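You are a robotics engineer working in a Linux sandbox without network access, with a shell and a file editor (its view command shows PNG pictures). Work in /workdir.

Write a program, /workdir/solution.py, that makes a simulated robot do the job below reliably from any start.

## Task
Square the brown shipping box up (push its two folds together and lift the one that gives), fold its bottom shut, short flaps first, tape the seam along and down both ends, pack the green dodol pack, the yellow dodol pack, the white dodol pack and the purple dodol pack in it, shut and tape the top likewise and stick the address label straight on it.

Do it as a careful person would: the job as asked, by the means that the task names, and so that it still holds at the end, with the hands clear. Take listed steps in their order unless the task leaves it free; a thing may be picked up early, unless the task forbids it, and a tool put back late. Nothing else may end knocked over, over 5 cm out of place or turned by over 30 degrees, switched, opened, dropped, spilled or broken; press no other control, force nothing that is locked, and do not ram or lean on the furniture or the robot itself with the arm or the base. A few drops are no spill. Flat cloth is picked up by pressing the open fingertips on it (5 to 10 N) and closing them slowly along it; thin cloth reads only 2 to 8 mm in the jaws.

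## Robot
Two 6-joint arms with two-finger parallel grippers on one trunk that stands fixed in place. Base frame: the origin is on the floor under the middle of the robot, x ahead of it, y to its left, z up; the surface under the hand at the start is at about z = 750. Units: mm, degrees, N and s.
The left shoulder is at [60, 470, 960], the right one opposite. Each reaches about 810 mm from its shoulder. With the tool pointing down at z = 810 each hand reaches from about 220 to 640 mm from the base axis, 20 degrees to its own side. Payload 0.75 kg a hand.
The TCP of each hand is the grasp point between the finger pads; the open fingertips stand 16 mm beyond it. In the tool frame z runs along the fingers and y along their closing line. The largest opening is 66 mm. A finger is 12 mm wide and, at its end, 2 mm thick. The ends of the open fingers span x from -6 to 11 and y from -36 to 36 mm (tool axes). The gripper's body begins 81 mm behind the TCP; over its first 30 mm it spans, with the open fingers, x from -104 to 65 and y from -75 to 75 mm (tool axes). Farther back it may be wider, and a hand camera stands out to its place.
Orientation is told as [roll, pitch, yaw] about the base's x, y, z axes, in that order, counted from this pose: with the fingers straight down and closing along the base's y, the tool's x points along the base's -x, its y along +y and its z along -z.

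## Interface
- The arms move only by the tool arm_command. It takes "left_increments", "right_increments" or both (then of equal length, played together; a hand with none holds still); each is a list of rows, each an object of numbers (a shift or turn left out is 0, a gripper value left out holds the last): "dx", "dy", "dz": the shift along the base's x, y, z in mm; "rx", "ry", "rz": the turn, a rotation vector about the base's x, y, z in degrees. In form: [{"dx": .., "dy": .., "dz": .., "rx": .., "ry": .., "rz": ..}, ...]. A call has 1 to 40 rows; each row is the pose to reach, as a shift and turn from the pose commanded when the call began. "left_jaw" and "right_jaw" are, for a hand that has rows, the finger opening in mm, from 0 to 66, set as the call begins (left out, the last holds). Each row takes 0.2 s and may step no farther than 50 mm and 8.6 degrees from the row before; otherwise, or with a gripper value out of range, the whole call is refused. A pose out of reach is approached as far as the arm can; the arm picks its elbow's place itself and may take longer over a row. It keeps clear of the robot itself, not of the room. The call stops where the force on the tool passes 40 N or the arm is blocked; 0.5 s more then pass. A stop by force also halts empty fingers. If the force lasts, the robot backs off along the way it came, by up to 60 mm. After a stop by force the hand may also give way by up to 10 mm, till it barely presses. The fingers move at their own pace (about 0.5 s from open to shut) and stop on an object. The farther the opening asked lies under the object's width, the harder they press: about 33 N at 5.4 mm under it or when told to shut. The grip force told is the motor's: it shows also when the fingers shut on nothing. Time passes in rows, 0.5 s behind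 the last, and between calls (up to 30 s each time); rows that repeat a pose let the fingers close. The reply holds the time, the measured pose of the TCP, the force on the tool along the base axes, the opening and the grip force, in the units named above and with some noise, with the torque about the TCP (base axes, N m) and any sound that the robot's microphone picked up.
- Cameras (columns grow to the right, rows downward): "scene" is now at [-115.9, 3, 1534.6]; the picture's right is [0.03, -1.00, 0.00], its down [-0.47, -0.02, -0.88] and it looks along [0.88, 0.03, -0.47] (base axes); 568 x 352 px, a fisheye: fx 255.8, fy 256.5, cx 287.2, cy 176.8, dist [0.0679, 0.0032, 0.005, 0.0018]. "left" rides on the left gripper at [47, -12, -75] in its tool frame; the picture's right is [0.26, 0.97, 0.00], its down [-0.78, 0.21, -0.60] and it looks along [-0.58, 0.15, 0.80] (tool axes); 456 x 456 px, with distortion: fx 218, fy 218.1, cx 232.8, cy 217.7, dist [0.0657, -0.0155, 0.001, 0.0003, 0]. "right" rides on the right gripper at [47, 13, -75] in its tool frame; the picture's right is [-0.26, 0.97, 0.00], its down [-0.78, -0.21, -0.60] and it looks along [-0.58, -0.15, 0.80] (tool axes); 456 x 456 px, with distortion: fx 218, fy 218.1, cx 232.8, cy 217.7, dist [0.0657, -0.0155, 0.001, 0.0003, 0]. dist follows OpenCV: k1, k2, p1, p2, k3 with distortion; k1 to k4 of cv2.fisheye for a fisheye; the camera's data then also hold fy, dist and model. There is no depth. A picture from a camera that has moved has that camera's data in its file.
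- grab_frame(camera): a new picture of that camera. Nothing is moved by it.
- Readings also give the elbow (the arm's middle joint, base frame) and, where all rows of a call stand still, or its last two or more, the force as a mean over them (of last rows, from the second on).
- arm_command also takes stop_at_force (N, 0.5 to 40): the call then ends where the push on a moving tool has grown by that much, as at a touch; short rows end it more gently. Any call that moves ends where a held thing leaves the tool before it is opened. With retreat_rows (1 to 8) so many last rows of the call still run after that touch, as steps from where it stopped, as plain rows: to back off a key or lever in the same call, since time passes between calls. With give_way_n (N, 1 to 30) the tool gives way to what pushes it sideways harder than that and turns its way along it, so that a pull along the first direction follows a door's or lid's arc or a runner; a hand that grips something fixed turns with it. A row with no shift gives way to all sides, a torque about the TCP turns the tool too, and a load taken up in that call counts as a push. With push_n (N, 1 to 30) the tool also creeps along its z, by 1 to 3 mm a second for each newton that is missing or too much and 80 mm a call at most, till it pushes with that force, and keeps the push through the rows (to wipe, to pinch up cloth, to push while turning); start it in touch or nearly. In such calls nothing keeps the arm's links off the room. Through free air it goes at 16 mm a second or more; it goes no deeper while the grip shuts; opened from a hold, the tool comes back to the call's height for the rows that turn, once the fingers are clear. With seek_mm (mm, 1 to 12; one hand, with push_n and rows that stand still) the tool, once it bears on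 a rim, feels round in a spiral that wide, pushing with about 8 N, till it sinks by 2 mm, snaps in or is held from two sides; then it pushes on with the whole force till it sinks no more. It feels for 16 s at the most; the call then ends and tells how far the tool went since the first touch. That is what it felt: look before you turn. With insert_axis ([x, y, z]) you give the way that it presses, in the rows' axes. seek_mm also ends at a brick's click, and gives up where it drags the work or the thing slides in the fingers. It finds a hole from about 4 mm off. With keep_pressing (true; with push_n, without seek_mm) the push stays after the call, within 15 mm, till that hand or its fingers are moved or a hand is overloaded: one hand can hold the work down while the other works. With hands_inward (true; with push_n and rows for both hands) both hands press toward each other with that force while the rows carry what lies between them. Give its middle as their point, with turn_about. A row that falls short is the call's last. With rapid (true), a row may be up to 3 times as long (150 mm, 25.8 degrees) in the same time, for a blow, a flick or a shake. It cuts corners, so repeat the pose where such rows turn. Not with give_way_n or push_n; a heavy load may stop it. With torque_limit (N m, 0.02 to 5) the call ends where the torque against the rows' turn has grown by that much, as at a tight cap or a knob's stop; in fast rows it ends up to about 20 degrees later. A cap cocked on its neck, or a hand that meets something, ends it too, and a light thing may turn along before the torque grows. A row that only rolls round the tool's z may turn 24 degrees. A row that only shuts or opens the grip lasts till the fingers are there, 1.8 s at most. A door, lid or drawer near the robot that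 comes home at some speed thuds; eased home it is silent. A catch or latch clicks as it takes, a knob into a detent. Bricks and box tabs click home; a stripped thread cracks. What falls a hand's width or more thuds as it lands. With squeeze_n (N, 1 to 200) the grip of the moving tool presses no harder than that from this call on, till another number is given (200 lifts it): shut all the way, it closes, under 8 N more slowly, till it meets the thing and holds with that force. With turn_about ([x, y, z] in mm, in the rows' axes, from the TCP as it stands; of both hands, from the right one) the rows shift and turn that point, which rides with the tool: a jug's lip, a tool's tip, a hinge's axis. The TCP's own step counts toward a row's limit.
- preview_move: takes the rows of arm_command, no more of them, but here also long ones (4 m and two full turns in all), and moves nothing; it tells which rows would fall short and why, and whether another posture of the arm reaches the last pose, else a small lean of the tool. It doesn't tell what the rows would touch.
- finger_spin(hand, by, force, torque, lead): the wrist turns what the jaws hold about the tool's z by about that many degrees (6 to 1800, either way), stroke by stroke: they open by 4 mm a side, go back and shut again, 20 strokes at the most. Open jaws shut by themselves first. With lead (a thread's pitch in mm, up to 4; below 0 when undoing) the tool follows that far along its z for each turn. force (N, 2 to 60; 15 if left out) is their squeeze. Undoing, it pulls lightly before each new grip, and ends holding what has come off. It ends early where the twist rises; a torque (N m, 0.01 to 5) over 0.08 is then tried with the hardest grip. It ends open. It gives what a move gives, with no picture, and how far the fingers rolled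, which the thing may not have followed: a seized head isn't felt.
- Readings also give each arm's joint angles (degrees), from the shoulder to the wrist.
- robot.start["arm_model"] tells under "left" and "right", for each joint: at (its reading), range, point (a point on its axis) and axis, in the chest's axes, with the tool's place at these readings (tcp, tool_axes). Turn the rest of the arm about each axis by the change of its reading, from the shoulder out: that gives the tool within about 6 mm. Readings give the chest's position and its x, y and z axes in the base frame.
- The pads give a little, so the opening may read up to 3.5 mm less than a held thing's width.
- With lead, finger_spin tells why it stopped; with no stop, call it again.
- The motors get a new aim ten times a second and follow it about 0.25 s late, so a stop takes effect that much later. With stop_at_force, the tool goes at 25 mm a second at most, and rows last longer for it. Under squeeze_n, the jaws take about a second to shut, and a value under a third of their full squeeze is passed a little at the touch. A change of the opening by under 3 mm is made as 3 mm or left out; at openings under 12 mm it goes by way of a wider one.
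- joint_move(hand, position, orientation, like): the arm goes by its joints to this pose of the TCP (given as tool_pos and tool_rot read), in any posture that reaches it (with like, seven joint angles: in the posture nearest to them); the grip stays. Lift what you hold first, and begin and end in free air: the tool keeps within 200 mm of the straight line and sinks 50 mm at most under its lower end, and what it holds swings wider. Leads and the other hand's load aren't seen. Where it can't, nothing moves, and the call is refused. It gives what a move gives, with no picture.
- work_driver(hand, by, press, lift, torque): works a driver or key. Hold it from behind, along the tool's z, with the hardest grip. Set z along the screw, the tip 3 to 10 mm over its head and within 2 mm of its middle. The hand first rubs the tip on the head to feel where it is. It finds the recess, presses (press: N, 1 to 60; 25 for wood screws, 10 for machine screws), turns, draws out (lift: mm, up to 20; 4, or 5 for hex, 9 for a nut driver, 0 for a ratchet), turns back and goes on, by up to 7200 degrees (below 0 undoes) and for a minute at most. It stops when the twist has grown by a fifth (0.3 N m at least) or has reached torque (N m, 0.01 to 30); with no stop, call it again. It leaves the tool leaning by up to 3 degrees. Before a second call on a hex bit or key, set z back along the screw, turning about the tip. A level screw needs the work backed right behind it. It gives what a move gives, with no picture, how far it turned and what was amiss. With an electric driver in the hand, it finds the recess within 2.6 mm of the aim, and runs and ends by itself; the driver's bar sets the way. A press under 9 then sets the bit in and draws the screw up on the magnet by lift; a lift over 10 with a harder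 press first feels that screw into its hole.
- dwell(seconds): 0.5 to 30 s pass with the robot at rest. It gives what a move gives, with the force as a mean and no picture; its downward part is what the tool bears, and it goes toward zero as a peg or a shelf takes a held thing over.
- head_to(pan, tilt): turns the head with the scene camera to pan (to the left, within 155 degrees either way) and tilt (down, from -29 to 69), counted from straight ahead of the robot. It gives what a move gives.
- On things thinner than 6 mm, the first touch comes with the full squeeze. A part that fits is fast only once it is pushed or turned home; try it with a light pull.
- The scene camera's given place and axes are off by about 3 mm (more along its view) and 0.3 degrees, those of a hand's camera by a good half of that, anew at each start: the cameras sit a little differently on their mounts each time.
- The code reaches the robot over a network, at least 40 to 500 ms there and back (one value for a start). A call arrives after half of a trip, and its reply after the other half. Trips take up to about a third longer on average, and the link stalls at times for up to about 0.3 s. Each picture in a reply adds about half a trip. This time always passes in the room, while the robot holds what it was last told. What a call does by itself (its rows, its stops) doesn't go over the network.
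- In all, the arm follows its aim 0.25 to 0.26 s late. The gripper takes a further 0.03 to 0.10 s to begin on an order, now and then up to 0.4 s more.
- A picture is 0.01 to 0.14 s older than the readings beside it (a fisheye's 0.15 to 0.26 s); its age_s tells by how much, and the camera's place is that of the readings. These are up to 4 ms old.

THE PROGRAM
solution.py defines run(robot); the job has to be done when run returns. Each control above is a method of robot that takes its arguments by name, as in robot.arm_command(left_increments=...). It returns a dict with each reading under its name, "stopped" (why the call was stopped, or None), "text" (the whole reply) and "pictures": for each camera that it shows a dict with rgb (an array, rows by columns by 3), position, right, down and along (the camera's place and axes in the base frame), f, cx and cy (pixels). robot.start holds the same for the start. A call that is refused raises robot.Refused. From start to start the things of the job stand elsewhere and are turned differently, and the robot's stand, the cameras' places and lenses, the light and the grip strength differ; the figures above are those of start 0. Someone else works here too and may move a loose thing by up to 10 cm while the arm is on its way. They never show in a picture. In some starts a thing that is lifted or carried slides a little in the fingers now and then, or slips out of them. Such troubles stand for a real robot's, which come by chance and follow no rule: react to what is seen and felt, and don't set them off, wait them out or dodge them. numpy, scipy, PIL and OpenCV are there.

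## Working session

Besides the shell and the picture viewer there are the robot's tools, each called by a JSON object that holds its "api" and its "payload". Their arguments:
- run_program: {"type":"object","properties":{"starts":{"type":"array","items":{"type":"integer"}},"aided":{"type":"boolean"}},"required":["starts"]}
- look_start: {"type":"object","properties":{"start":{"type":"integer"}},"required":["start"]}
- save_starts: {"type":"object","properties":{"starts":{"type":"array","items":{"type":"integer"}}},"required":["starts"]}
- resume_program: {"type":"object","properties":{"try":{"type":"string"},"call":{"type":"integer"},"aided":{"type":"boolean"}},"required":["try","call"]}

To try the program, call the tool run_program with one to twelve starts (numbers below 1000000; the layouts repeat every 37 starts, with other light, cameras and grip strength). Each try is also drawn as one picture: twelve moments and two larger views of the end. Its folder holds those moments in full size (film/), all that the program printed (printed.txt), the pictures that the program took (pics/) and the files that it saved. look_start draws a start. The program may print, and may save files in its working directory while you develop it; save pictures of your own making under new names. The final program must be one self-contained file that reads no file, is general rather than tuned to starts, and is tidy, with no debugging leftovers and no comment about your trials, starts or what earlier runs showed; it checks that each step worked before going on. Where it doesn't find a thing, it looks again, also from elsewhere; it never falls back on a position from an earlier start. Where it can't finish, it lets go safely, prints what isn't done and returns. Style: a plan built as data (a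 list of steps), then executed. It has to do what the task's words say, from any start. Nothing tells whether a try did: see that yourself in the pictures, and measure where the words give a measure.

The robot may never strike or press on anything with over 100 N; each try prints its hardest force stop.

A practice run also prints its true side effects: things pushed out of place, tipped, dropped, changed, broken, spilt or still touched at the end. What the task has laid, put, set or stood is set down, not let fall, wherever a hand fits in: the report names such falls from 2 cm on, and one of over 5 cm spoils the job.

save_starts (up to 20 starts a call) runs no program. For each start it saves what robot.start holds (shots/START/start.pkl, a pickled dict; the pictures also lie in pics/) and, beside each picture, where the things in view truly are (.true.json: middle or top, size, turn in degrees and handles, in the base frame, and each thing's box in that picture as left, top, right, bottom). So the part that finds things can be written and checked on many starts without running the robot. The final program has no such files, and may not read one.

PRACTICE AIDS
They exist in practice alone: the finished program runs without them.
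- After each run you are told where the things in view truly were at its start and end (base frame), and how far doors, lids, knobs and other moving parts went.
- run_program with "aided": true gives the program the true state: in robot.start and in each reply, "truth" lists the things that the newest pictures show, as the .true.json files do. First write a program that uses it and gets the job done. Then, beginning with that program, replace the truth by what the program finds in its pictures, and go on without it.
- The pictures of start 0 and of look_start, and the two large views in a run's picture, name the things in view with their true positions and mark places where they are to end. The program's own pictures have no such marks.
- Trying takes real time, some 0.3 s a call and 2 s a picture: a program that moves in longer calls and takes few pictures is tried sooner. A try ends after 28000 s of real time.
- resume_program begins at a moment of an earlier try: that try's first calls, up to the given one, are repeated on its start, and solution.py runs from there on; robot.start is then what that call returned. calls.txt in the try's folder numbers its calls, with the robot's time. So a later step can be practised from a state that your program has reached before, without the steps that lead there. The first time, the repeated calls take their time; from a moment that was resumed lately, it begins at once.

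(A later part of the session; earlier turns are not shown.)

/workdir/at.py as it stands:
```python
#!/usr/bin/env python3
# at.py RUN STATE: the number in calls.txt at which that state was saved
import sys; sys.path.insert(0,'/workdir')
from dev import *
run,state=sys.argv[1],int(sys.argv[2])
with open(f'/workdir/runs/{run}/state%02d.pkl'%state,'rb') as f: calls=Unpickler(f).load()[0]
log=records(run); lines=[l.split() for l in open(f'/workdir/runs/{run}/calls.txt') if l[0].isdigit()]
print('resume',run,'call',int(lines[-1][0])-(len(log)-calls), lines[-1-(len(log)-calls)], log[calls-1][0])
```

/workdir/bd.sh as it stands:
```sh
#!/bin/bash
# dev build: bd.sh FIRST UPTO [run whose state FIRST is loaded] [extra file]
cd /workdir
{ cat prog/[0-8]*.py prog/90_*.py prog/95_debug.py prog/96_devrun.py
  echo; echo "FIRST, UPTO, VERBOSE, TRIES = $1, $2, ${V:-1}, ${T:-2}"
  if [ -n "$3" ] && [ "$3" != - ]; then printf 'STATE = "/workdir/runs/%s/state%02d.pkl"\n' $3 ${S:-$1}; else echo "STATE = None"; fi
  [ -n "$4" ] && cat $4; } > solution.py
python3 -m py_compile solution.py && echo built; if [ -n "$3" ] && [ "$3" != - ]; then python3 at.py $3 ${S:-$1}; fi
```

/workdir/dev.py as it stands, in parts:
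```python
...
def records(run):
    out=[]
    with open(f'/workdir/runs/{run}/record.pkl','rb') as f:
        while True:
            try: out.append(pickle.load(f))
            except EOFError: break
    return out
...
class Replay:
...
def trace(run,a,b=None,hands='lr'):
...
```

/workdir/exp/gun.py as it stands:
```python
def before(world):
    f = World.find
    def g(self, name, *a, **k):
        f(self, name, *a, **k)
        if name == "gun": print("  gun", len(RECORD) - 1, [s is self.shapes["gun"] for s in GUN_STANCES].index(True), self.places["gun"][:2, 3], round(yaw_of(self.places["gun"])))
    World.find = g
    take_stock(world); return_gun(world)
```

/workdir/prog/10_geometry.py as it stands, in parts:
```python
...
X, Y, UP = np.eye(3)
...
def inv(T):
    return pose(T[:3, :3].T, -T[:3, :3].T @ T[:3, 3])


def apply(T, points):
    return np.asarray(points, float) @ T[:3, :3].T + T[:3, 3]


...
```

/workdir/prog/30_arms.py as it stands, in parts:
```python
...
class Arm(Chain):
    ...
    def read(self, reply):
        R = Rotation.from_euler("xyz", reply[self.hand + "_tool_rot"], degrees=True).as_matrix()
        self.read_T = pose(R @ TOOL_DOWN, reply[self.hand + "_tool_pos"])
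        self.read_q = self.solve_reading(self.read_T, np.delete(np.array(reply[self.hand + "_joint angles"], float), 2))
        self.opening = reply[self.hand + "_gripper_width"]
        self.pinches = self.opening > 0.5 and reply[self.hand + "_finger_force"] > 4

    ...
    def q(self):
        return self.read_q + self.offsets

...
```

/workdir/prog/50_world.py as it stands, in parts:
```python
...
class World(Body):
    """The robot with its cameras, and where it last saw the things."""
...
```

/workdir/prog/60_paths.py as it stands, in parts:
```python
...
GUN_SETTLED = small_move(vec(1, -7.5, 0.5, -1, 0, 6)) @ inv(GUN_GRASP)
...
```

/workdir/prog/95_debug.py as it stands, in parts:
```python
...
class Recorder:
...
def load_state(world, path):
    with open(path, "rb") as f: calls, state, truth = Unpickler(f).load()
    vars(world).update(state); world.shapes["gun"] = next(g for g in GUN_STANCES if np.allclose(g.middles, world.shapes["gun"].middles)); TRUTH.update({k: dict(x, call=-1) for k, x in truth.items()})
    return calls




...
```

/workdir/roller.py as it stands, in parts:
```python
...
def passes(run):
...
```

```bash
cd /workdir && cat > t6.py <<'E'
from dev import *
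def inhand(run,a,b,state=6):
    log=records(run); w=World(Recorder(Replay(run))); load_state(w,f'/workdir/runs/{run}/state%02d.pkl'%state); w['right'].in_hand=GUN_SETTLED
    for i in range(a,b):
        n,g,r=log[i]
        x=[x for x in r.get('truth',[]) if 'gun' in x['name']]
        if n=='grab_frame' or not x: continue
        for arm in w.arms.values(): arm.read(r)
        T=inv(w['right'].T); x=x[0]
        print(i,'t%.0f'%r['time_s'],'j',r['right_gripper_width'],'c',apply(T,x['centre']).round(),'h',apply(T,x['handles'][0]).round(),'down',(T[:3,:3]@-UP*10).round(),'z',x['centre'][2])
print(apply(GUN_SETTLED,(0,0,29)),apply(GUN_SETTLED,(-93.6,-18,29)))
if __name__=='__main__':
    inhand('091_start21',425,433); inhand('091_start21',446,449); inhand('091_start21',460,471)
E
python3 t6.py; grep -l "held thing left" runs/*/printed.txt | head -20; grep -h "held thing left" runs/0[89]*/printed.txt | cut -c1-140
```

```text
[ 32.5 -18.2  36.2] [-30.9   0.4 -32.5]
429 t1538 j 45.6 c [-16. -12.  83.] h [-88.  -1.  22.] down [-6.  0.  8.] z 779.0
431 t1541 j 45.6 c [ 38. -10.  23.] h [-35.  -2. -37.] down [-6.  0.  8.] z 779.0
432 t1543 j 21.8 c [ 37. -15.  23.] h [-35.  -1. -37.] down [-6.  0.  8.] z 779.0
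446 t1565 j 22.8 c [ 39. -19.  28.] h [-18.   7. -41.] down [7. 0. 7.] z 1033.0
447 t1573 j 21.8 c [ 41. -16.  30.] h [-18.   3. -42.] down [7. 1. 7.] z 1088.0
448 t1576 j 21.8 c [ 41. -16.  31.] h [-18.   2. -42.] down [7. 2. 7.] z 1089.0
460 t1612 j 22.3 c [ 42. -15.  29.] h [-20.  -3. -42.] down [4. 8. 4.] z 1014.0
461 t1615 j 22.3 c [ 42. -14.  29.] h [-20.  -2. -42.] down [5. 7. 5.] z 1031.0
462 t1616 j 22.3 c [ 42. -14.  29.] h [-20.  -2. -43.] down [5. 6. 6.] z 1034.0
463 t1617 j 22.3 c [ 41. -13.  30.] h [-20.  -3. -42.] down [6. 6. 6.] z 1037.0
464 t1619 j 22.3 c [ 42. -13.  30.] h [-20.  -2. -42.] down [6. 5. 6.] z 1036.0
465 t1622 j 22.3 c [ 41. -14.  29.] h [-21.  -3. -42.] down [5. 6. 6.] z 1032.0
466 t1626 j 22.3 c [ 42. -13.  30.] h [-19.  -1. -42.] down [7. 3. 7.] z 1137.0
467 t1629 j 22.3 c [ 42. -14.  30.] h [-19.  -1. -42.] down [7. 3. 7.] z 1136.0
468 t1638 j 22.1 c [ 40. -20.  34.] h [-18.  -7. -39.] down [ 2. -3.  9.] z 1087.0
469 t1644 j 22.3 c [-17.  -9.  69.] h [-89.  14.  10.] down [-7.  0.  7.] z 793.0
470 t1645 j 0.0 c [-19.  23.  62.] h [-101.   41.   17.] down [-7.  0.  7.] z 796.0
runs/042_start26/printed.txt
runs/043_start26/printed.txt
runs/044_start26/printed.txt
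runs/046_start26/printed.txt
runs/047_start26/printed.txt
runs/050_start26/printed.txt
runs/062_start20/printed.txt
runs/082_start2/printed.txt
runs/084_start9/printed.txt
runs/085_start12/printed.txt
runs/085_start15/printed.txt
runs/088_start36/printed.txt
runs/091_start20/printed.txt
runs/091_start21/printed.txt
runs/091_start24/printed.txt
runs/094_start24/printed.txt
6@247 rrrrrrrrrrrrrrrrrS; FAILED 13@388 a move was stopped: stopped in row 9 (right hand): the held thing left the tool; the commanded pose 
FAILED 2@88 a move was stopped: row 7 (left hand): the held thing left the tool put_aside take_pack 
6@244 rrrrrrrrrrrrrrrrrS; FAILED 13@385 a move was stopped: row 8 (right hand): the held thing left the tool tape approach 
FAILED 3@140 a move was stopped: row 6 (right hand): the held thing left the tool loosen rest 
3@187 ; FAILED 6@291 a move was stopped: row 21 (right hand): the held thing left the tool tape put_gun_back rrrrrrrrrrrrrrS
FAILED 2@85 a move was stopped: row 6 (left hand): the held thing left the tool put_aside take_pack 
FAILED 2@74 a move was stopped: row 6 (left hand): the held thing left the tool put_aside take_pack 
FAILED 6@471 a move was stopped: row 1 (right hand): the held thing left the tool tape put_gun_back rrrrrrrrrrrrrrrrrS
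FAILED 13@579 a move was stopped: row 11 (right hand): the held thing left the tool tape take_gun 
FAILED 13@96 a move was stopped: row 10 (right hand): the held thing left the tool tape take_gun 
```

```bash
cd /workdir && python3 - <<'E'
from t6 import *
inhand('088_start36',283,293); print(); inhand('085_start12',380,387); print(); inhand('082_start2',383,390)
trace('088_start36',286,293,'r'); trace('091_start21',466,472,'r')
E
```

```text
[ 32.5 -18.2  36.2] [-30.9   0.4 -32.5]
283 t846 j 22.4 c [ 32. -12.  30.] h [-27.  -1. -44.] down [-7. -0.  7.] z 807.0
284 t848 j 22.1 c [ 33. -14.  29.] h [-28.  -1. -44.] down [-7. -0.  7.] z 782.0
285 t849 j 46.2 c [ 28. -15.  31.] h [-35.  -5. -40.] down [-7. -0.  7.] z 779.0
286 t851 j 46.2 c [-25. -18.  84.] h [-90.  -8.  15.] down [-7. -0.  7.] z 779.0
288 t860 j 46.2 c [-28. -19.  85.] h [-92.  -9.  15.] down [-7. -0.  7.] z 779.0
289 t868 j 46.2 c [-57. -62. 424.] h [  24. -107.  403.] down [ 3.  0. 10.] z 779.0

380 t1213 j 46.0 c [ 37. -16.  24.] h [-35.   1. -37.] down [-6.  0.  8.] z 779.0
381 t1214 j 21.8 c [ 38. -16.  24.] h [-35.   0. -37.] down [-6.  0.  8.] z 779.0
382 t1217 j 21.8 c [ 34. -16.  31.] h [-25.   1. -42.] down [-6.  0.  8.] z 846.0
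384 t1221 j 0.0 c [-115.  -31.   72.] h [-191.   -3.   22.] down [-6. -4.  7.] z 779.0
385 t1222 j 0.0 c [-119.  -34.   72.] h [-195.   -5.   22.] down [-6. -4.  7.] z 779.0

383 t1218 j 46.1 c [ 38. -14.  25.] h [-33.   3. -34.] down [-6.  0.  8.] z 779.0
384 t1220 j 21.8 c [ 39. -16.  25.] h [-33.  -0. -35.] down [-6.  0.  8.] z 779.0
385 t1223 j 21.8 c [ 35. -15.  32.] h [-25.   1. -39.] down [-6.  0.  8.] z 844.0
387 t1226 j 0.0 c [-111.  -37.   82.] h [-186.  -36.   25.] down [-5. -5.  7.] z 779.0
388 t1228 j 0.0 c [-114.  -40.   84.] h [-190.  -39.   27.] down [-5. -5.  7.] z 779.0
286 arm_c t851 r [ 475 -636  851] F[ 2 -2 -6] j46.2
287 pic right
288 arm_c t860 r [ 476 -637  853] F[ 2 -2 -6] j46.2
289 arm_c t868 r [ 369 -530 1175] F[ 0 -1 -6] j46.2
290 pic scene
291 arm_c t878 r [ 504 -172  965] F[-20  -7  -3] j46.2
292 pic right
466 arm_c t1626 r [ 155 -144 1186] F[ 2 10  1] j22.3
467 arm_c t1629 r [ 155 -144 1185] F[1 8 0] j22.3
468 arm_c t1638 r [ 406 -474 1134] F[ 0 -1  0] j22.1
469 arm_c t1644 r [ 437 -415  851] F[2 0 1] j22.3
470 arm_c t1645 r [ 436 -415  851] F[1 2 2] j0.0 stopped in row 1 (right hand): the held thing left the tool; the commanded pose is now the measured one
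471 joint t1646 r [ 437 -415  852] F[ 4 -1  1] j0.0
```

```bash
cd /workdir && grep "held thing left" runs/0[89]*/printed.txt | cut -c1-60; python3 - <<'E'
from t6 import *
inhand('085_start15',250,293); trace('085_start15',286,293,'r')
E
```

```text
runs/082_start2/printed.txt:6@247 rrrrrrrrrrrrrrrrrS; FAILED
runs/084_start9/printed.txt:FAILED 2@88 a move was stopped: 
runs/085_start12/printed.txt:6@244 rrrrrrrrrrrrrrrrrS; FAILE
runs/085_start15/printed.txt:FAILED 3@140 a move was stopped
runs/085_start15/printed.txt:3@187 ; FAILED 6@291 a move was
runs/088_start36/printed.txt:FAILED 2@85 a move was stopped:
runs/091_start20/printed.txt:FAILED 2@74 a move was stopped:
runs/091_start21/printed.txt:FAILED 6@471 a move was stopped
runs/091_start24/printed.txt:FAILED 13@579 a move was stoppe
runs/094_start24/printed.txt:FAILED 13@96 a move was stopped
[ 32.5 -18.2  36.2] [-30.9   0.4 -32.5]
252 t860 j 21.7 c [ 37. -15.  27.] h [-34.   2. -32.] down [ 8. -0.  6.] z 1036.0
253 t861 j 21.7 c [ 37. -14.  28.] h [-34.   3. -32.] down [8. 0. 6.] z 1036.0
254 t862 j 22.8 c [ 36. -18.  26.] h [-34.   7. -32.] down [8. 0. 6.] z 1037.0
255 t863 j 22.8 c [ 37. -18.  26.] h [-34.   7. -31.] down [8. 0. 6.] z 1037.0
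256 t864 j 22.9 c [ 36. -19.  26.] h [-34.   8. -31.] down [8. 0. 6.] z 1035.0
257 t865 j 22.9 c [ 37. -19.  26.] h [-35.   8. -31.] down [8. 0. 6.] z 1032.0
258 t866 j 22.9 c [ 37. -19.  26.] h [-35.   8. -31.] down [8. 0. 6.] z 1028.0
259 t867 j 22.9 c [ 37. -18.  26.] h [-35.   8. -31.] down [8. 0. 6.] z 1028.0
260 t868 j 22.9 c [ 36. -19.  26.] h [-35.   8. -30.] down [8. 0. 6.] z 1024.0
261 t869 j 23.0 c [ 37. -19.  26.] h [-35.   9. -30.] down [8. 0. 6.] z 1023.0
262 t870 j 23.0 c [ 36. -19.  25.] h [-35.   8. -31.] down [8. 0. 6.] z 1021.0
263 t879 j 21.7 c [ 39. -15.  27.] h [-34.   3. -31.] down [8. 1. 6.] z 1087.0
264 t881 j 21.7 c [ 40. -15.  27.] h [-34.   2. -31.] down [8. 2. 6.] z 1088.0
265 t886 j 21.7 c [ 39. -16.  27.] h [-34.   2. -31.] down [8. 2. 6.] z 1089.0
266 t894 j 21.8 c [ 39. -17.  26.] h [-33.   2. -32.] down [6. 7. 5.] z 1078.0
267 t896 j 21.8 c [ 39. -17.  26.] h [-34.   1. -33.] down [5. 7. 4.] z 1073.0
268 t902 j 21.8 c [ 39. -16.  26.] h [-34.   3. -33.] down [5. 7. 4.] z 1073.0
269 t911 j 21.7 c [ 40. -17.  24.] h [-34.  -1. -33.] down [ 2. 10.  2.] z 1027.0
270 t912 j 21.7 c [ 39. -18.  24.] h [-34.  -0. -33.] down [ 2. 10.  2.] z 1026.0
271 t913 j 21.7 c [ 39. -17.  25.] h [-35.  -0. -33.] down [ 2. 10.  2.] z 1024.0
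272 t914 j 21.7 c [ 39. -18.  25.] h [-34.  -0. -33.] down [ 2. 10.  2.] z 1023.0
273 t915 j 21.8 c [ 39. -19.  24.] h [-34.   1. -33.] down [ 2. 10.  2.] z 1021.0
274 t916 j 21.8 c [ 39. -19.  24.] h [-34.   0. -33.] down [ 2. 10.  2.] z 1020.0
275 t916 j 21.8 c [ 39. -19.  23.] h [-35.   1. -33.] down [ 2. 10.  2.] z 1018.0
276 t917 j 22.1 c [ 38. -19.  23.] h [-35.   3. -33.] down [ 2. 10.  2.] z 1014.0
277 t918 j 22.6 c [ 37. -20.  22.] h [-35.   3. -34.] down [ 2. 10.  2.] z 1012.0
278 t919 j 22.7 c [ 37. -20.  23.] h [-35.   5. -34.] down [ 2. 10.  2.] z 1010.0
279 t920 j 22.9 c [ 37. -22.  21.] h [-36.   5. -33.] down [ 2. 10.  2.] z 1009.0
280 t922 j 22.1 c [ 40. -15.  23.] h [-36.  -3. -33.] down [3. 9. 2.] z 987.0
281 t923 j 22.4 c [ 40. -14.  23.] h [-37.  -4. -33.] down [3. 9. 2.] z 984.0
282 t927 j 22.6 c [ 41. -13.  24.] h [-35.  -4. -32.] down [4. 8. 4.] z 1012.0
283 t930 j 22.4 c [ 40. -13.  24.] h [-35.  -3. -32.] down [6. 7. 5.] z 1029.0
284 t931 j 22.4 c [ 41. -13.  24.] h [-35.  -3. -32.] down [6. 6. 5.] z 1032.0
285 t932 j 22.4 c [ 41. -13.  24.] h [-36.  -3. -32.] down [6. 6. 5.] z 1033.0
286 t935 j 22.4 c [ 40. -13.  24.] h [-35.  -4. -32.] down [6. 6. 5.] z 1038.0
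287 t940 j 22.0 c [ 41. -14.  25.] h [-34.  -2. -33.] down [7. 4. 6.] z 1132.0
288 t943 j 22.0 c [ 41. -14.  26.] h [-34.  -3. -32.] down [7. 4. 6.] z 1131.0
289 t952 j 21.7 c [ 38. -18.  29.] h [-32.  -1. -33.] down [ 3.  0. 10.] z 1139.0
290 t957 j 0.0 c [-86.  12. 191.] h [-153.   78.  177.] down [-5. -3.  8.] z 779.0
291 t958 j 0.0 c [-91.   4. 192.] h [-158.   70.  179.] down [-5. -4.  8.] z 779.0
286 arm_c t935 r [ 145   53 1060] F[  3 -13  -9] j22.4
287 arm_c t940 r [ 116 -114 1169] F[ 1  7 -3] j22.0
288 arm_c t943 r [ 116 -115 1169] F[ 0  6 -3] j22.0
289 arm_c t952 r [ 374 -519 1180] F[ -8   3 -14] j21.7
290 arm_c t957 r [ 465 -508  976] F[-2  1 -1] j0.0 stopped in row 21 (right hand): the held thing left the tool; the commanded pose is now the measured one
291 joint t958 r [ 469 -509  982] F[-10   1  -2] j0.0
292 pic scene
```

```bash
cd /workdir
V=0 T=6 ./bd.sh 0 16
```

```text
built
```

{"api": "run_program", "payload": {"starts": [29,30,31,32,33,34,35], "aided": true}}

```text
start 29: the program ran to its end; ended at 1848 s after 549 calls; force stops 0; side effects: none; picture: runs/100_start29/film.png
truly, at the start (base frame, mm): brown shipping box middle [490.0, -48.0, 752.0], turned -90.0 degrees; green dodol pack middle [380.0, 242.0, 768.0], turned -3.0 degrees; brown shipping box inside top [448.0, -48.0, 833.0], turned -90.0 degrees; yellow dodol pack middle [352.0, 141.0, 768.0], turned 110.0 degrees; white dodol pack middle [515.0, 196.0, 768.0], turned 37.0 degrees; purple dodol pack middle [565.0, 101.0, 768.0], turned -180.0 degrees; address label middle [613.0, 207.0, 825.0], turned -90.0 degrees; brown shipping box front bottom flap middle [401.0, -48.0, 752.0], turned to 0.0 degrees (shut 90.0, open 0.0); brown shipping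 box left bottom flap middle [405.0, -17.0, 758.0], turned to 0.0 degrees (shut 90.0, open 0.0); brown shipping box back bottom flap middle [401.0, -207.0, 761.0], turned to 0.0 degrees (shut 90.0, open 0.0); brown shipping box left wall middle [490.0, -17.0, 758.0], turned to 2.0 degrees (shut 90.0, open 0.0); brown shipping box back wall middle [490.0, -207.0, 761.0], turned to 178.0 degrees (shut 90.0, open 0.0); brown shipping box left top flap middle [575.0, -17.0, 758.0], turned to 0.0 degrees (shut 90.0, open 0.0); brown shipping box front top flap middle [579.0, -48.0, 752.0], turned to 0.0 degrees (shut 90.0, open 0.0); brown shipping box back top flap middle [579.0, -207.0, 761.0], turned to 0.0 degrees (shut 90.0, open 0.0); label feeder middle [651.0, 208.0, 787.0], turned -90.0 degrees
truly, at the end (base frame, mm): brown shipping box middle [418.0, 29.0, 800.0], turned -27.0 degrees; address label middle [396.0, -11.0, 850.0], turned -117.0 degrees; red tape gun middle [512.0, -451.0, 779.0], turned 11.0 degrees
truly, parts that move: brown shipping box front bottom flap turns from 90 (shut) to 0 (open) degrees: 0 at the start, -2.3 to 90.3 on the way, 90 at the end; brown shipping box left bottom flap turns from 90 (shut) to 0 (open) degrees: 0 at the start, 0 to 145.1 on the way, 89.7 at the end; brown shipping box back bottom flap turns from 90 (shut) to 0 (open) degrees: 0 at the start, -2.8 to 90.3 on the way, 90 at the end; brown shipping box left wall turns from 90 (shut) to 0 (open) degrees: 2 at the start, 2 to 135 on the way, 88.5 at the end; brown shipping box back wall turns from 90 (shut) to 0 (open) degrees: 178 at the start, 45 to 178 on the way, 91.5 at the end; brown shipping box left top flap turns from 90 (shut) to 0 (open) degrees: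 0 at the start, 0 to 99.7 on the way, 90 at the end; brown shipping box front top flap turns from 90 (shut) to 0 (open) degrees: 0 at the start, -32.9 to 90.6 on the way, 90.3 at the end; brown shipping box back top flap turns from 90 (shut) to 0 (open) degrees: 0 at the start, -36.6 to 90.3 on the way, 90.2 at the end
FAILED 3@188 the box does not stay square square_up 
    box l 456 -122 -93 sq 81 [0 0 0 0]
3@209 ; [y-2 T2 b-1,1][y-46 T2 b1,3]6@311 rrrrrrrrrrrrrrrrrS; [y-2 T1 b-3,2][y-10 T-1 b-1,2]13@507 rrrrrrrrrrrrrrrrrrSrS; 15@549 ;

start 30: the program ran to its end; ended at 1832 s after 598 calls; force stops 0; side effects: none; picture: runs/100_start30/film.png
truly, at the start (base frame, mm): brown shipping box middle [416.0, -146.0, 752.0], turned -65.0 degrees; green dodol pack middle [291.0, 175.0, 768.0], turned -92.0 degrees; brown shipping box inside top [378.0, -164.0, 833.0], turned -65.0 degrees; yellow dodol pack middle [306.0, 61.0, 768.0], turned 36.0 degrees; white dodol pack middle [495.0, 168.0, 768.0], turned -12.0 degrees; purple dodol pack middle [407.0, 102.0, 768.0], turned -87.0 degrees; address label middle [622.0, 124.0, 825.0], turned -70.0 degrees; brown shipping box left bottom flap middle [327.0, -155.0, 758.0], turned to 0.0 degrees (shut 90.0, open 0.0); brown shipping box front bottom flap middle [336.0, -184.0, 752.0], turned to 0.0 degrees (shut 90.0, open 0.0); brown shipping box left wall middle [403.0, -119.0, 758.0], turned to 2.0 degrees (shut 90.0, open 0.0); brown shipping box left top flap middle [480.0, -83.0, 758.0], turned to 0.0 degrees (shut 90.0, open 0.0); brown shipping box front top flap middle [497.0, -108.0, 752.0], turned to 0.0 degrees (shut 90.0, open 0.0); brown shipping box back bottom flap middle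 [404.0, -329.0, 761.0], turned to 0.0 degrees (shut 90.0, open 0.0); brown shipping box back wall middle [485.0, -291.0, 761.0], turned to 178.0 degrees (shut 90.0, open 0.0); brown shipping box back top flap middle [565.0, -253.0, 761.0], turned to 0.0 degrees (shut 90.0, open 0.0); label feeder middle [658.0, 137.0, 787.0], turned -70.0 degrees
truly, at the end (base frame, mm): address label middle [402.0, -6.0, 850.0], turned -116.0 degrees; red tape gun middle [545.0, -533.0, 779.0], turned 10.0 degrees
truly, parts that move: brown shipping box left bottom flap turns from 90 (shut) to 0 (open) degrees: 0 at the start, 0 to 145.3 on the way, 89.7 at the end; brown shipping box front bottom flap turns from 90 (shut) to 0 (open) degrees: 0 at the start, -2.8 to 90.3 on the way, 90 at the end; brown shipping box left wall turns from 90 (shut) to 0 (open) degrees: 2 at the start, 2 to 135 on the way, 87.6 at the end; brown shipping box left top flap turns from 90 (shut) to 0 (open) degrees: 0 at the start, 0 to 99.7 on the way, 90 at the end; brown shipping box front top flap turns from 90 (shut) to 0 (open) degrees: 0 at the start, -33 to 90.5 on the way, 90.3 at the end; brown shipping box back bottom flap turns from 90 (shut) to 0 (open) degrees: 0 at the start, -2 to 90.3 on the way, 90 at the end; brown shipping box back wall turns from 90 (shut) to 0 (open) degrees: 178 at the start, 45 to 178 on the way, 92.4 at the end; brown shipping box back top flap turns from 90 (shut) to 0 (open) degrees: 0 at the start, -34.1 to 90.3 on the way, 90.2 at the end
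[67 y moved][y1 T4 b-1,-0][y-2 T-3 b-1,0]FAILED 6@269 the tape was not heard to stick down both ends check_tape rrrrrrrrrrrrrrrrrS
    box b 391 -47 -26 sq 92 [90 90 90 90]
[y6 T-6 b-1,0][y-6 T-5 b-1,-0]6@343 rrrrrrrrrrrrrrrrS; [430 w moved][436 w moved][y-5 T3 b-3,0][y0 T-1 b2,0]13@552 rrrrrrrrrrrrrrrrSrrS; 15@598 ;

start 31: the program ran to its end; ended at 1464 s after 502 calls; force stops 1, the hardest at 46 N; side effects: order back bottom is still touched; order front bottom is still touched; order gun is still touched; order soursop is still touched; order ginger is still touched; order coconut is still touched; picture: runs/100_start31/film.png
truly, at the start (base frame, mm): green dodol pack middle [361.0, 147.0, 768.0], turned -7.0 degrees; brown shipping box inside top [494.0, -170.0, 833.0], turned -109.0 degrees; yellow dodol pack middle [347.0, 41.0, 768.0], turned 72.0 degrees; white dodol pack middle [483.0, 145.0, 768.0], turned -9.0 degrees; purple dodol pack middle [465.0, 30.0, 768.0], turned 134.0 degrees; address label middle [639.0, 77.0, 825.0], turned -125.0 degrees; brown shipping box left bottom flap middle [464.0, -127.0, 758.0], turned to 0.0 degrees (shut 90.0, open 0.0); brown shipping box front bottom flap middle [450.0, -154.0, 752.0], turned to 0.0 degrees (shut 90.0, open 0.0); brown shipping box back bottom flap middle [397.0, -305.0, 761.0], turned to 0.0 degrees (shut 90.0, open 0.0); brown shipping box left wall middle [544.0, -155.0, 758.0], turned to 2.0 degrees (shut 90.0, open 0.0); label feeder middle [671.0, 55.0, 787.0], turned -125.0 degrees; brown shipping box back wall middle [481.0, -335.0, 761.0], turned to 178.0 degrees (shut 90.0, open 0.0)
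truly, at the end (base frame, mm): brown shipping box middle [387.0, -128.0, 879.0], turned -19.0 degrees; green dodol pack middle [57.0, 86.0, 851.0], turned -90.0 degrees; brown shipping box inside top [414.0, -51.0, 921.0], turned -19.0 degrees; yellow dodol pack middle [-42.0, 87.0, 851.0], turned 90.0 degrees; white dodol pack middle [59.0, 216.0, 851.0], turned -90.0 degrees; purple dodol pack middle [-40.0, 217.0, 851.0], turned 90.0 degrees; address label middle [639.0, 77.0, 825.0], turned -125.0 degrees; brown shipping box left bottom flap middle [348.0, -29.0, 923.0], turned to 90.0 degrees (shut 90.0, open 0.0); brown shipping box front bottom flap middle [400.0, -89.0, 927.0], turned to 90.3 degrees (shut 90.0, open 0.0); brown shipping box back bottom flap middle [431.0, -13.0, 927.0], turned to 90.3 degrees (shut 90.0, open 0.0); red tape gun middle [574.0, -581.0, 846.0], turned -35.0 degrees; brown shipping box left wall middle [310.0, -14.0, 879.0], turned to 88.5 degrees (shut 90.0, open 0.0); brown shipping box left top flap middle [310.0, -14.0, 794.0], turned to 0.1 degrees (shut 90.0, open 0.0); brown shipping box front top flap middle [387.0, -127.0, 790.0], turned to 1.4 degrees (shut 90.0, open 0.0); dodol bar middle [438.0, -822.0, 769.0], turned -87.0 degrees; small plastic board middle [405.0, -822.0, 754.0], turned -90.0 degrees
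truly, parts that move: brown shipping box left bottom flap turns from 90 (shut) to 0 (open) degrees: 0 at the start, 0 to 145.8 on the way, 90 at the end; brown shipping box front bottom flap turns from 90 (shut) to 0 (open) degrees: 0 at the start, -2.3 to 90.3 on the way, 90.3 at the end; brown shipping box back bottom flap turns from 90 (shut) to 0 (open) degrees: 0 at the start, -2 to 90.3 on the way, 90.3 at the end; brown shipping box left wall turns from 90 (shut) to 0 (open) degrees: 2 at the start, 2 to 135 on the way, 88.5 at the end; brown shipping box back wall turns from 90 (shut) to 0 (open) degrees: 178 at the start, 45 to 178 on the way, 91.5 at the end; brown shipping box left top flap turns from 90 (shut) to 0 (open) degrees: 0 at the start, 0 to 0.2 on the way, 0.1 at the end; brown shipping box front top flap turns from 90 (shut) to 0 (open) degrees: 0 at the start, -3.9 to 9.2 on the way, 1.4 at the end; brown shipping box back top flap turns from 90 (shut) to 0 (open) degrees: 0 at the start, -2.3 to 1.3 on the way, -2.3 at the end
FAILED 3@133 a move was stopped: row 11 (right hand): at 46 N  loosen play 
    box l 396 -218 -109 sq 2 [0 0 0 0] TRUE sq 2 [0 0 0 0] err -0.5 1.0 -0.3 yaw 0.2 tilt 0
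3@174 ; [y13 T-3 b2,-1][y-23 T-17 b5,0]FAILED 6@290 the tape was not heard to stick down both ends check_tape rrrrrrrrrrS
    box b 402 -47 -23 sq 91 [90 90 90 90]
[y15 T-3 b2,-2][y-23 T-20 b5,0]FAILED 6@371 the tape was not heard to stick down both ends check_tape rrrrrrrrrrrSrrS
    box b 416 -49 -18 sq 91 [90 90 90 90]
FAILED 6@397 the right hand has no room or no reach at the box tape approach 
    box b 417 -51 -18 sq 91 [90 90 90 90] TRUE sq 89 [90 90 90 90] err 2.1 -1.2 0.0 yaw 0.1 tilt 0
FAILED 6@431 the right hand has no room or no reach at the box tape approach 
    box b 417 -52 -18 sq 91 [90 90 90 90] TRUE sq 89 [90 90 90 90] err 1.8 -0.8 0.0 yaw 0.3 tilt 0
FAILED 6@465 the right hand has no room or no reach at the box tape approach 
    box b 418 -52 -19 sq 91 [90 90 90 90] TRUE sq 88 [90 90 90 90] err 2.1 -1.4 -0.0 yaw 0.3 tilt 0
FAILED 6@499 the right hand has no room or no reach at the box tape approach 
    box b 418 -53 -19 sq 91 [90 90 90 90] TRUE sq 88 [90 90 90 90] err 2.3 -0.6 0.0 yaw 0.6 tilt 0

start 32: the program ran to its end; ended at 1608 s after 524 calls; force stops 0; side effects: none; picture: runs/100_start32/film.png
truly, at the start (base frame, mm): brown shipping box middle [448.0, -7.0, 752.0], turned -87.0 degrees; green dodol pack middle [330.0, 243.0, 768.0], turned -3.0 degrees; brown shipping box inside top [406.0, -9.0, 833.0], turned -87.0 degrees; yellow dodol pack middle [312.0, 155.0, 768.0], turned 156.0 degrees; white dodol pack middle [458.0, 264.0, 768.0], turned -138.0 degrees; purple dodol pack middle [448.0, 148.0, 768.0], turned 6.0 degrees; address label middle [563.0, 208.0, 825.0], turned -90.0 degrees; brown shipping box front bottom flap middle [359.0, -11.0, 752.0], turned to 0.0 degrees (shut 90.0, open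 0.0); brown shipping box left bottom flap middle [362.0, 19.0, 758.0], turned to 0.0 degrees (shut 90.0, open 0.0); brown shipping box back bottom flap middle [367.0, -171.0, 761.0], turned to 0.0 degrees (shut 90.0, open 0.0); brown shipping box left wall middle [446.0, 23.0, 758.0], turned to 2.0 degrees (shut 90.0, open 0.0); brown shipping box back wall middle [456.0, -166.0, 761.0], turned to 178.0 degrees (shut 90.0, open 0.0); brown shipping box left top flap middle [531.0, 28.0, 758.0], turned to 0.0 degrees (shut 90.0, open 0.0); brown shipping box front top flap middle [537.0, -2.0, 752.0], turned to 0.0 degrees (shut 90.0, open 0.0); brown shipping box back top flap middle [544.0, -162.0, 761.0], turned to 0.0 degrees (shut 90.0, open 0.0); label feeder middle [601.0, 208.0, 787.0], turned -90.0 degrees
truly, at the end (base frame, mm): brown shipping box middle [409.0, 32.0, 800.0], turned -25.0 degrees; address label middle [387.0, -11.0, 850.0], turned -114.0 degrees; red tape gun middle [463.0, -448.0, 779.0], turned 14.0 degrees
truly, parts that move: brown shipping box front bottom flap turns from 90 (shut) to 0 (open) degrees: 0 at the start, -2.3 to 90.3 on the way, 90 at the end; brown shipping box left bottom flap turns from 90 (shut) to 0 (open) degrees: 0 at the start, 0 to 146.8 on the way, 89.7 at the end; brown shipping box back bottom flap turns from 90 (shut) to 0 (open) degrees: 0 at the start, -4 to 90.3 on the way, 90 at the end; brown shipping box left wall turns from 90 (shut) to 0 (open) degrees: 2 at the start, 2 to 135 on the way, 89 at the end; brown shipping box back wall turns from 90 (shut) to 0 (open) degrees: 178 at the start, 45 to 178 on the way, 91 at the end; brown shipping box left top flap turns from 90 (shut) to 0 (open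) degrees: 0 at the start, 0 to 100.2 on the way, 89.9 at the end; brown shipping box front top flap turns from 90 (shut) to 0 (open) degrees: 0 at the start, -32.2 to 90.8 on the way, 90.2 at the end; brown shipping box back top flap turns from 90 (shut) to 0 (open) degrees: 0 at the start, -37.4 to 90.3 on the way, 90.2 at the end
[53 g moved][y1 T4 b0,1][y-31 T-7 b3,4]6@273 rrrrrrrrrrrrrrrrrS; [359 w moved][365 w moved][y-3 T2 b-0,1][y-4 T-2 b2,3]13@481 rrrrrrrrrrrrrrrrrSrS; 15@524 ;

start 33: the program ran to its end; ended at 1494 s after 480 calls; force stops 0; side effects: order back bottom is still touched; order front bottom is still touched; order gun is still touched; order soursop is still touched; order ginger is still touched; order coconut is still touched; picture: runs/100_start33/film.png
truly, at the start (base frame, mm): green dodol pack middle [310.0, 156.0, 768.0], turned 29.0 degrees; brown shipping box inside top [437.0, -100.0, 833.0], turned -111.0 degrees; yellow dodol pack middle [273.0, 23.0, 768.0], turned 105.0 degrees; white dodol pack middle [449.0, 206.0, 768.0], turned 4.0 degrees; purple dodol pack middle [458.0, 121.0, 768.0], turned 16.0 degrees; address label middle [599.0, 127.0, 825.0], turned -90.0 degrees; brown shipping box left bottom flap middle [408.0, -56.0, 758.0], turned to 0.0 degrees (shut 90.0, open 0.0); brown shipping box front bottom flap middle [394.0, -83.0, 752.0], turned to 0.0 degrees (shut 90.0, open 0.0); label feeder middle [637.0, 127.0, 787.0], turned -90.0 degrees; brown shipping box back bottom flap middle [336.0, -232.0, 761.0], turned to 0.0 degrees (shut 90.0, open 0.0); brown shipping box left wall middle [488.0, -87.0, 758.0], turned to 2.0 degrees (shut 90.0, open 0.0); brown shipping box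 back wall middle [419.0, -264.0, 761.0], turned to 178.0 degrees (shut 90.0, open 0.0); brown shipping box left top flap middle [567.0, -118.0, 758.0], turned to 0.0 degrees (shut 90.0, open 0.0); brown shipping box front top flap middle [560.0, -147.0, 752.0], turned to 0.0 degrees (shut 90.0, open 0.0)
truly, at the end (base frame, mm): brown shipping box middle [387.0, -148.0, 879.0], turned -22.0 degrees; green dodol pack middle [55.0, 82.0, 851.0], turned -91.0 degrees; brown shipping box inside top [418.0, -73.0, 921.0], turned -22.0 degrees; yellow dodol pack middle [-43.0, 82.0, 851.0], turned 89.0 degrees; white dodol pack middle [56.0, 208.0, 851.0], turned -90.0 degrees; purple dodol pack middle [-42.0, 208.0, 851.0], turned -91.0 degrees; brown shipping box left bottom flap middle [353.0, -47.0, 923.0], turned to 90.0 degrees (shut 90.0, open 0.0); brown shipping box back bottom flap middle [435.0, -35.0, 927.0], turned to 90.2 degrees (shut 90.0, open 0.0); brown shipping box front bottom flap middle [402.0, -111.0, 927.0], turned to 90.2 degrees (shut 90.0, open 0.0); red tape gun middle [495.0, -533.0, 852.0], turned 20.0 degrees; brown shipping box left wall middle [315.0, -31.0, 879.0], turned to 89.0 degrees (shut 90.0, open 0.0); brown shipping box left top flap middle [315.0, -31.0, 794.0], turned to 0.2 degrees (shut 90.0, open 0.0); brown shipping box front top flap middle [388.0, -147.0, 790.0], turned to 1.5 degrees (shut 90.0, open 0.0); dodol bar middle [388.0, -772.0, 769.0], turned -87.0 degrees; small plastic board middle [355.0, -772.0, 754.0], turned -90.0 degrees; dodol bar middle [322.0, -772.0, 769.0], turned -90.0 degrees
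truly, parts that move: brown shipping box left bottom flap turns from 90 (shut) to 0 (open) degrees: 0 at the start, 0 to 148 on the way, 90 at the end; brown shipping box front bottom flap turns from 90 (shut) to 0 (open) degrees: 0 at the start, -2.3 to 90.3 on the way, 90.2 at the end; brown shipping box back bottom flap turns from 90 (shut) to 0 (open) degrees: 0 at the start, -5.9 to 90.3 on the way, 90.2 at the end; brown shipping box left wall turns from 90 (shut) to 0 (open) degrees: 2 at the start, 2 to 135 on the way, 89 at the end; brown shipping box back wall turns from 90 (shut) to 0 (open) degrees: 178 at the start, 45 to 178 on the way, 91 at the end; brown shipping box left top flap turns from 90 (shut) to 0 (open) degrees: 0 at the start, 0 to 0.2 on the way, 0.2 at the end; brown shipping box front top flap turns from 90 (shut) to 0 (open) degrees: 0 at the start, -2 to 4.3 on the way, 1.5 at the end; brown shipping box back top flap turns from 90 (shut) to 0 (open) degrees: 0 at the start, -1.4 to 3.5 on the way, -1.4 at the end
[y16 T-1 b0,3][y-27 T-19 b1,4]FAILED 6@280 the seam is not taped all along check_tape rrrrrrrrrrSrrrS
    box b 401 -54 -23 sq 90 [90 90 90 90]
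[y16 T-3 b0,2][y-16 T-18 b-0,1]FAILED 6@349 the seam is not taped all along check_tape rrrrrrrrrrrSrrS
    box b 415 -66 -20 sq 90 [90 90 90 90]
FAILED 6@375 the right hand has no room or no reach at the box tape approach 
    box b 418 -67 -20 sq 90 [90 90 90 90] TRUE sq 89 [90 90 90 90] err 1.6 4.0 0.0 yaw 0.5 tilt 0
FAILED 6@409 the right hand has no room or no reach at the box tape approach 
    box b 418 -68 -20 sq 90 [90 90 90 90] TRUE sq 89 [90 90 90 90] err 1.4 3.2 0.0 yaw 0.7 tilt 0
FAILED 6@443 the right hand has no room or no reach at the box tape approach 
    box b 420 -69 -21 sq 90 [90 90 90 90] TRUE sq 89 [90 90 90 90] err 1.2 3.2 -0.0 yaw 0.4 tilt 0
FAILED 6@477 the right hand has no room or no reach at the box tape approach 
    box b 421 -70 -22 sq 90 [90 90 90 90] TRUE sq 89 [90 90 90 90] err 1.1 3.5 0.0 yaw 0.4 tilt 0

start 34: the program ran to its end; ended at 1531 s after 538 calls; force stops 0; side effects: none; picture: runs/100_start34/film.png
truly, at the start (base frame, mm): brown shipping box middle [427.0, -145.0, 752.0], turned -76.0 degrees; green dodol pack middle [325.0, 188.0, 768.0], turned 67.0 degrees; brown shipping box inside top [386.0, -155.0, 833.0], turned -76.0 degrees; yellow dodol pack middle [326.0, 76.0, 768.0], turned 53.0 degrees; white dodol pack middle [499.0, 176.0, 768.0], turned 2.0 degrees; purple dodol pack middle [457.0, 77.0, 768.0], turned 106.0 degrees; address label middle [619.0, 115.0, 825.0], turned -87.0 degrees; brown shipping box left bottom flap middle [338.0, -136.0, 758.0], turned to 0.0 degrees (shut 90.0, open 0.0); brown shipping box front bottom flap middle [341.0, -166.0, 752.0], turned to 0.0 degrees (shut 90.0, open 0.0); brown shipping box left wall middle [420.0, -116.0, 758.0],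 turned to 2.0 degrees (shut 90.0, open 0.0); brown shipping box left top flap middle [503.0, -95.0, 758.0], turned to 0.0 degrees (shut 90.0, open 0.0); brown shipping box front top flap middle [514.0, -124.0, 752.0], turned to 0.0 degrees (shut 90.0, open 0.0); brown shipping box back bottom flap middle [379.0, -321.0, 761.0], turned to 0.0 degrees (shut 90.0, open 0.0); brown shipping box back wall middle [465.0, -300.0, 761.0], turned to 178.0 degrees (shut 90.0, open 0.0); brown shipping box back top flap middle [552.0, -279.0, 761.0], turned to 0.0 degrees (shut 90.0, open 0.0); label feeder middle [657.0, 116.0, 787.0], turned -87.0 degrees
truly, at the end (base frame, mm): brown shipping box middle [409.0, 34.0, 800.0], turned -26.0 degrees; address label middle [387.0, -9.0, 850.0], turned -115.0 degrees; red tape gun middle [485.0, -471.0, 779.0], turned 8.0 degrees
truly, parts that move: brown shipping box left bottom flap turns from 90 (shut) to 0 (open) degrees: 0 at the start, 0 to 146.6 on the way, 89.7 at the end; brown shipping box front bottom flap turns from 90 (shut) to 0 (open) degrees: 0 at the start, -2.3 to 90.3 on the way, 90 at the end; brown shipping box left wall turns from 90 (shut) to 0 (open) degrees: 2 at the start, 2 to 135 on the way, 88.5 at the end; brown shipping box left top flap turns from 90 (shut) to 0 (open) degrees: 0 at the start, 0 to 99.9 on the way, 90 at the end; brown shipping box front top flap turns from 90 (shut) to 0 (open) degrees: 0 at the start, -33.2 to 90.6 on the way, 90.3 at the end; brown shipping box back bottom flap turns from 90 (shut) to 0 (open) degrees: 0 at the start, -4 to 90.3 on the way, 90 at the end; brown shipping box back wall turns from 90 (shut) to 0 (open) degrees: 178 at the start, 45 to 178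 on the way, 91.5 at the end; brown shipping box back top flap turns from 90 (shut) to 0 (open) degrees: 0 at the start, -36.3 to 90.3 on the way, 90.2 at the end
[70 y moved][y-1 T2 b1,2][y5 T-4 b3,0]6@279 rrrrrrrrrrrrrrrrrS; [368 w moved][374 w moved][y-7 T1 b-0,2][y2 T-1 b2,1]13@492 rrrrrrrrrrrrrrrrrS; 15@538 ;

start 35: the program ran to its end; ended at 1479 s after 508 calls; force stops 0; side effects: none; picture: runs/100_start35/film.png
truly, at the start (base frame, mm): brown shipping box middle [441.0, -54.0, 752.0], turned -81.0 degrees; green dodol pack middle [387.0, 252.0, 768.0], turned -12.0 degrees; brown shipping box inside top [399.0, -61.0, 833.0], turned -81.0 degrees; yellow dodol pack middle [352.0, 153.0, 768.0], turned 82.0 degrees; white dodol pack middle [552.0, 238.0, 768.0], turned 5.0 degrees; purple dodol pack middle [525.0, 136.0, 768.0], turned -114.0 degrees; address label middle [632.0, 127.0, 825.0], turned -110.0 degrees; brown shipping box left bottom flap middle [352.0, -38.0, 758.0], turned to 0.0 degrees (shut 90.0, open 0.0); brown shipping box front bottom flap middle [353.0, -68.0, 752.0], turned to 0.0 degrees (shut 90.0, open 0.0); brown shipping box left wall middle [436.0, -25.0, 758.0], turned to 2.0 degrees (shut 90.0, open 0.0); brown shipping box back bottom flap middle [378.0, -226.0, 761.0], turned to 0.0 degrees (shut 90.0, open 0.0); brown shipping box back wall middle [466.0, -212.0, 761.0], turned to 178.0 degrees (shut 90.0, open 0.0); label feeder middle [667.0, 114.0, 787.0], turned -110.0 degrees; brown shipping box left top flap middle [520.0, -11.0, 758.0], turned to 0.0 degrees (shut 90.0, open 0.0); brown shipping box front top flap middle [529.0, -41.0, 752.0], turned to 0.0 degrees (shut 90.0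, open 0.0); brown shipping box back top flap middle [553.0, -199.0, 761.0], turned to 0.0 degrees (shut 90.0, open 0.0)
truly, at the end (base frame, mm): brown shipping box middle [419.0, 38.0, 800.0], turned -25.0 degrees; address label middle [403.0, -4.0, 850.0], turned -115.0 degrees; red tape gun middle [492.0, -486.0, 779.0], turned 8.0 degrees
truly, parts that move: brown shipping box left bottom flap turns from 90 (shut) to 0 (open) degrees: 0 at the start, 0 to 146.7 on the way, 89.7 at the end; brown shipping box front bottom flap turns from 90 (shut) to 0 (open) degrees: 0 at the start, -2.4 to 90.3 on the way, 90 at the end; brown shipping box left wall turns from 90 (shut) to 0 (open) degrees: 2 at the start, 2 to 135 on the way, 87.9 at the end; brown shipping box back bottom flap turns from 90 (shut) to 0 (open) degrees: 0 at the start, -2.6 to 90.3 on the way, 90 at the end; brown shipping box back wall turns from 90 (shut) to 0 (open) degrees: 178 at the start, 45 to 178 on the way, 92.1 at the end; brown shipping box left top flap turns from 90 (shut) to 0 (open) degrees: 0 at the start, 0 to 99.8 on the way, 90 at the end; brown shipping box front top flap turns from 90 (shut) to 0 (open) degrees: 0 at the start, -32.6 to 90.5 on the way, 90.2 at the end; brown shipping box back top flap turns from 90 (shut) to 0 (open) degrees: 0 at the start, -35.5 to 90.3 on the way, 90.2 at the end
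[y2 T4 b2,-2][y-4 T-1 b1,-2]6@267 rrrrrrrrrrrrrrrrrS; [y-2 T2 b1,-2][y-4 T1 b-1,-1]13@461 rrrrrrrrrrrrrrrrrS; 15@508 ;
```

```bash
cd /workdir
cat > t7.py <<'E'
from roller import *
for run in sorted(sum((glob.glob('runs/'+a+'*') for a in sys.argv[1:]),[])):
    run=run[5:]
    for p in passes(run):
        P=[(apply(G,(141,-48,0)),h,r) for i,G,h,r in p if G is not None]
        if len(P)<8: continue
        top=int(P[0][2]['right_tool_pos'][2]<1060)
        far=' '.join('%.0f%s'%(-x[2],h) for x,h,r in P if x[0]>115 and x[2]<0)
        near=' '.join('%.0f%s'%(-x[2],h)+('(j%.1f)'%r['right_gripper_width'])*(k==0) for k,(x,h,r) in enumerate([q for q in P if -140<q[0][0]<-118]))
        print(run[1:3]+'_'+run[9:],'bt'[top],far,'|',sum(h.count('r') for x,h,r in P if x[0]>=-118),'|',near)
E
python3 t7.py 100 095
```

```text
95_24 t 29 35r 36 37 40 41r | 13 | 27rrr(j23.0) 34 36 38 41r 41 41 40 39S
00_29 b 28 34r 36 40 43r | 14 | 24rr(j23.2) 24 25 38 38 43r 43 43S
00_29 t 28 34r 36 37 40 43r | 15 | 25rr(j23.4) 38r 40 40 44 46 49Sr 51 47S
00_30 b 31 36r 38 41r | 14 | 29rr(j23.9) 39 39r 39 40 40 47 50 53 56 59 56 57 55 47 47 47 47 43 42
00_30 b 34 37r 40 42r | 13 | 29rr(j23.9) 31 31 31 34 40r 50 47 47 46 45 45 42
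00_30 t 31 36r 38 40 41r | 14 | 
00_31 b 33 38r 41r | 10 | 23S(j22.0) 25 39 43 45 48 51 54 57 62 65 62 66 47 43 43 42 42 40
00_31 b 32 37r 40 42r | 11 | 34Sr(j22.9) 37 39r 44 46 50 51 54 59 59 63 60 64 48 47 47 46 47S
00_32 b 29 33r 37 39 41r | 14 | 29rr(j23.2) 31 31 39r 46 44 43 42S
00_32 t 31 35r 38 38 39 45r | 14 | 33rr(j23.5) 41r 41 43 45 48Sr 54 50S
00_33 b 31 33r 34 38 42r | 10 | 16Sr(j21.8) 19r 30 33 36 40r 39 39 38 38 40S
00_33 b 29 33r 37 39 40 42r | 11 | 16Sr(j21.8) 26 34 37 42r 39 38 37 38S
00_34 b 31 34r 37 39 40 42r | 14 | 30rr(j23.6) 32 34 35 43r 49 44 43 43 42 41S
00_34 t 30 33r 36 38 39 42r | 14 | 29rr(j23.4) 34 36 37 39r 48 46S
00_35 b 28r 32 34 38 41r | 14 | 19rr(j21.8) 23 33 37 39 43r 41 40 39 39 39 38S
00_35 t 29 33r 34 37 40 42r | 14 | 21rr(j22.1) 33 36 38 42r 47 47S
```

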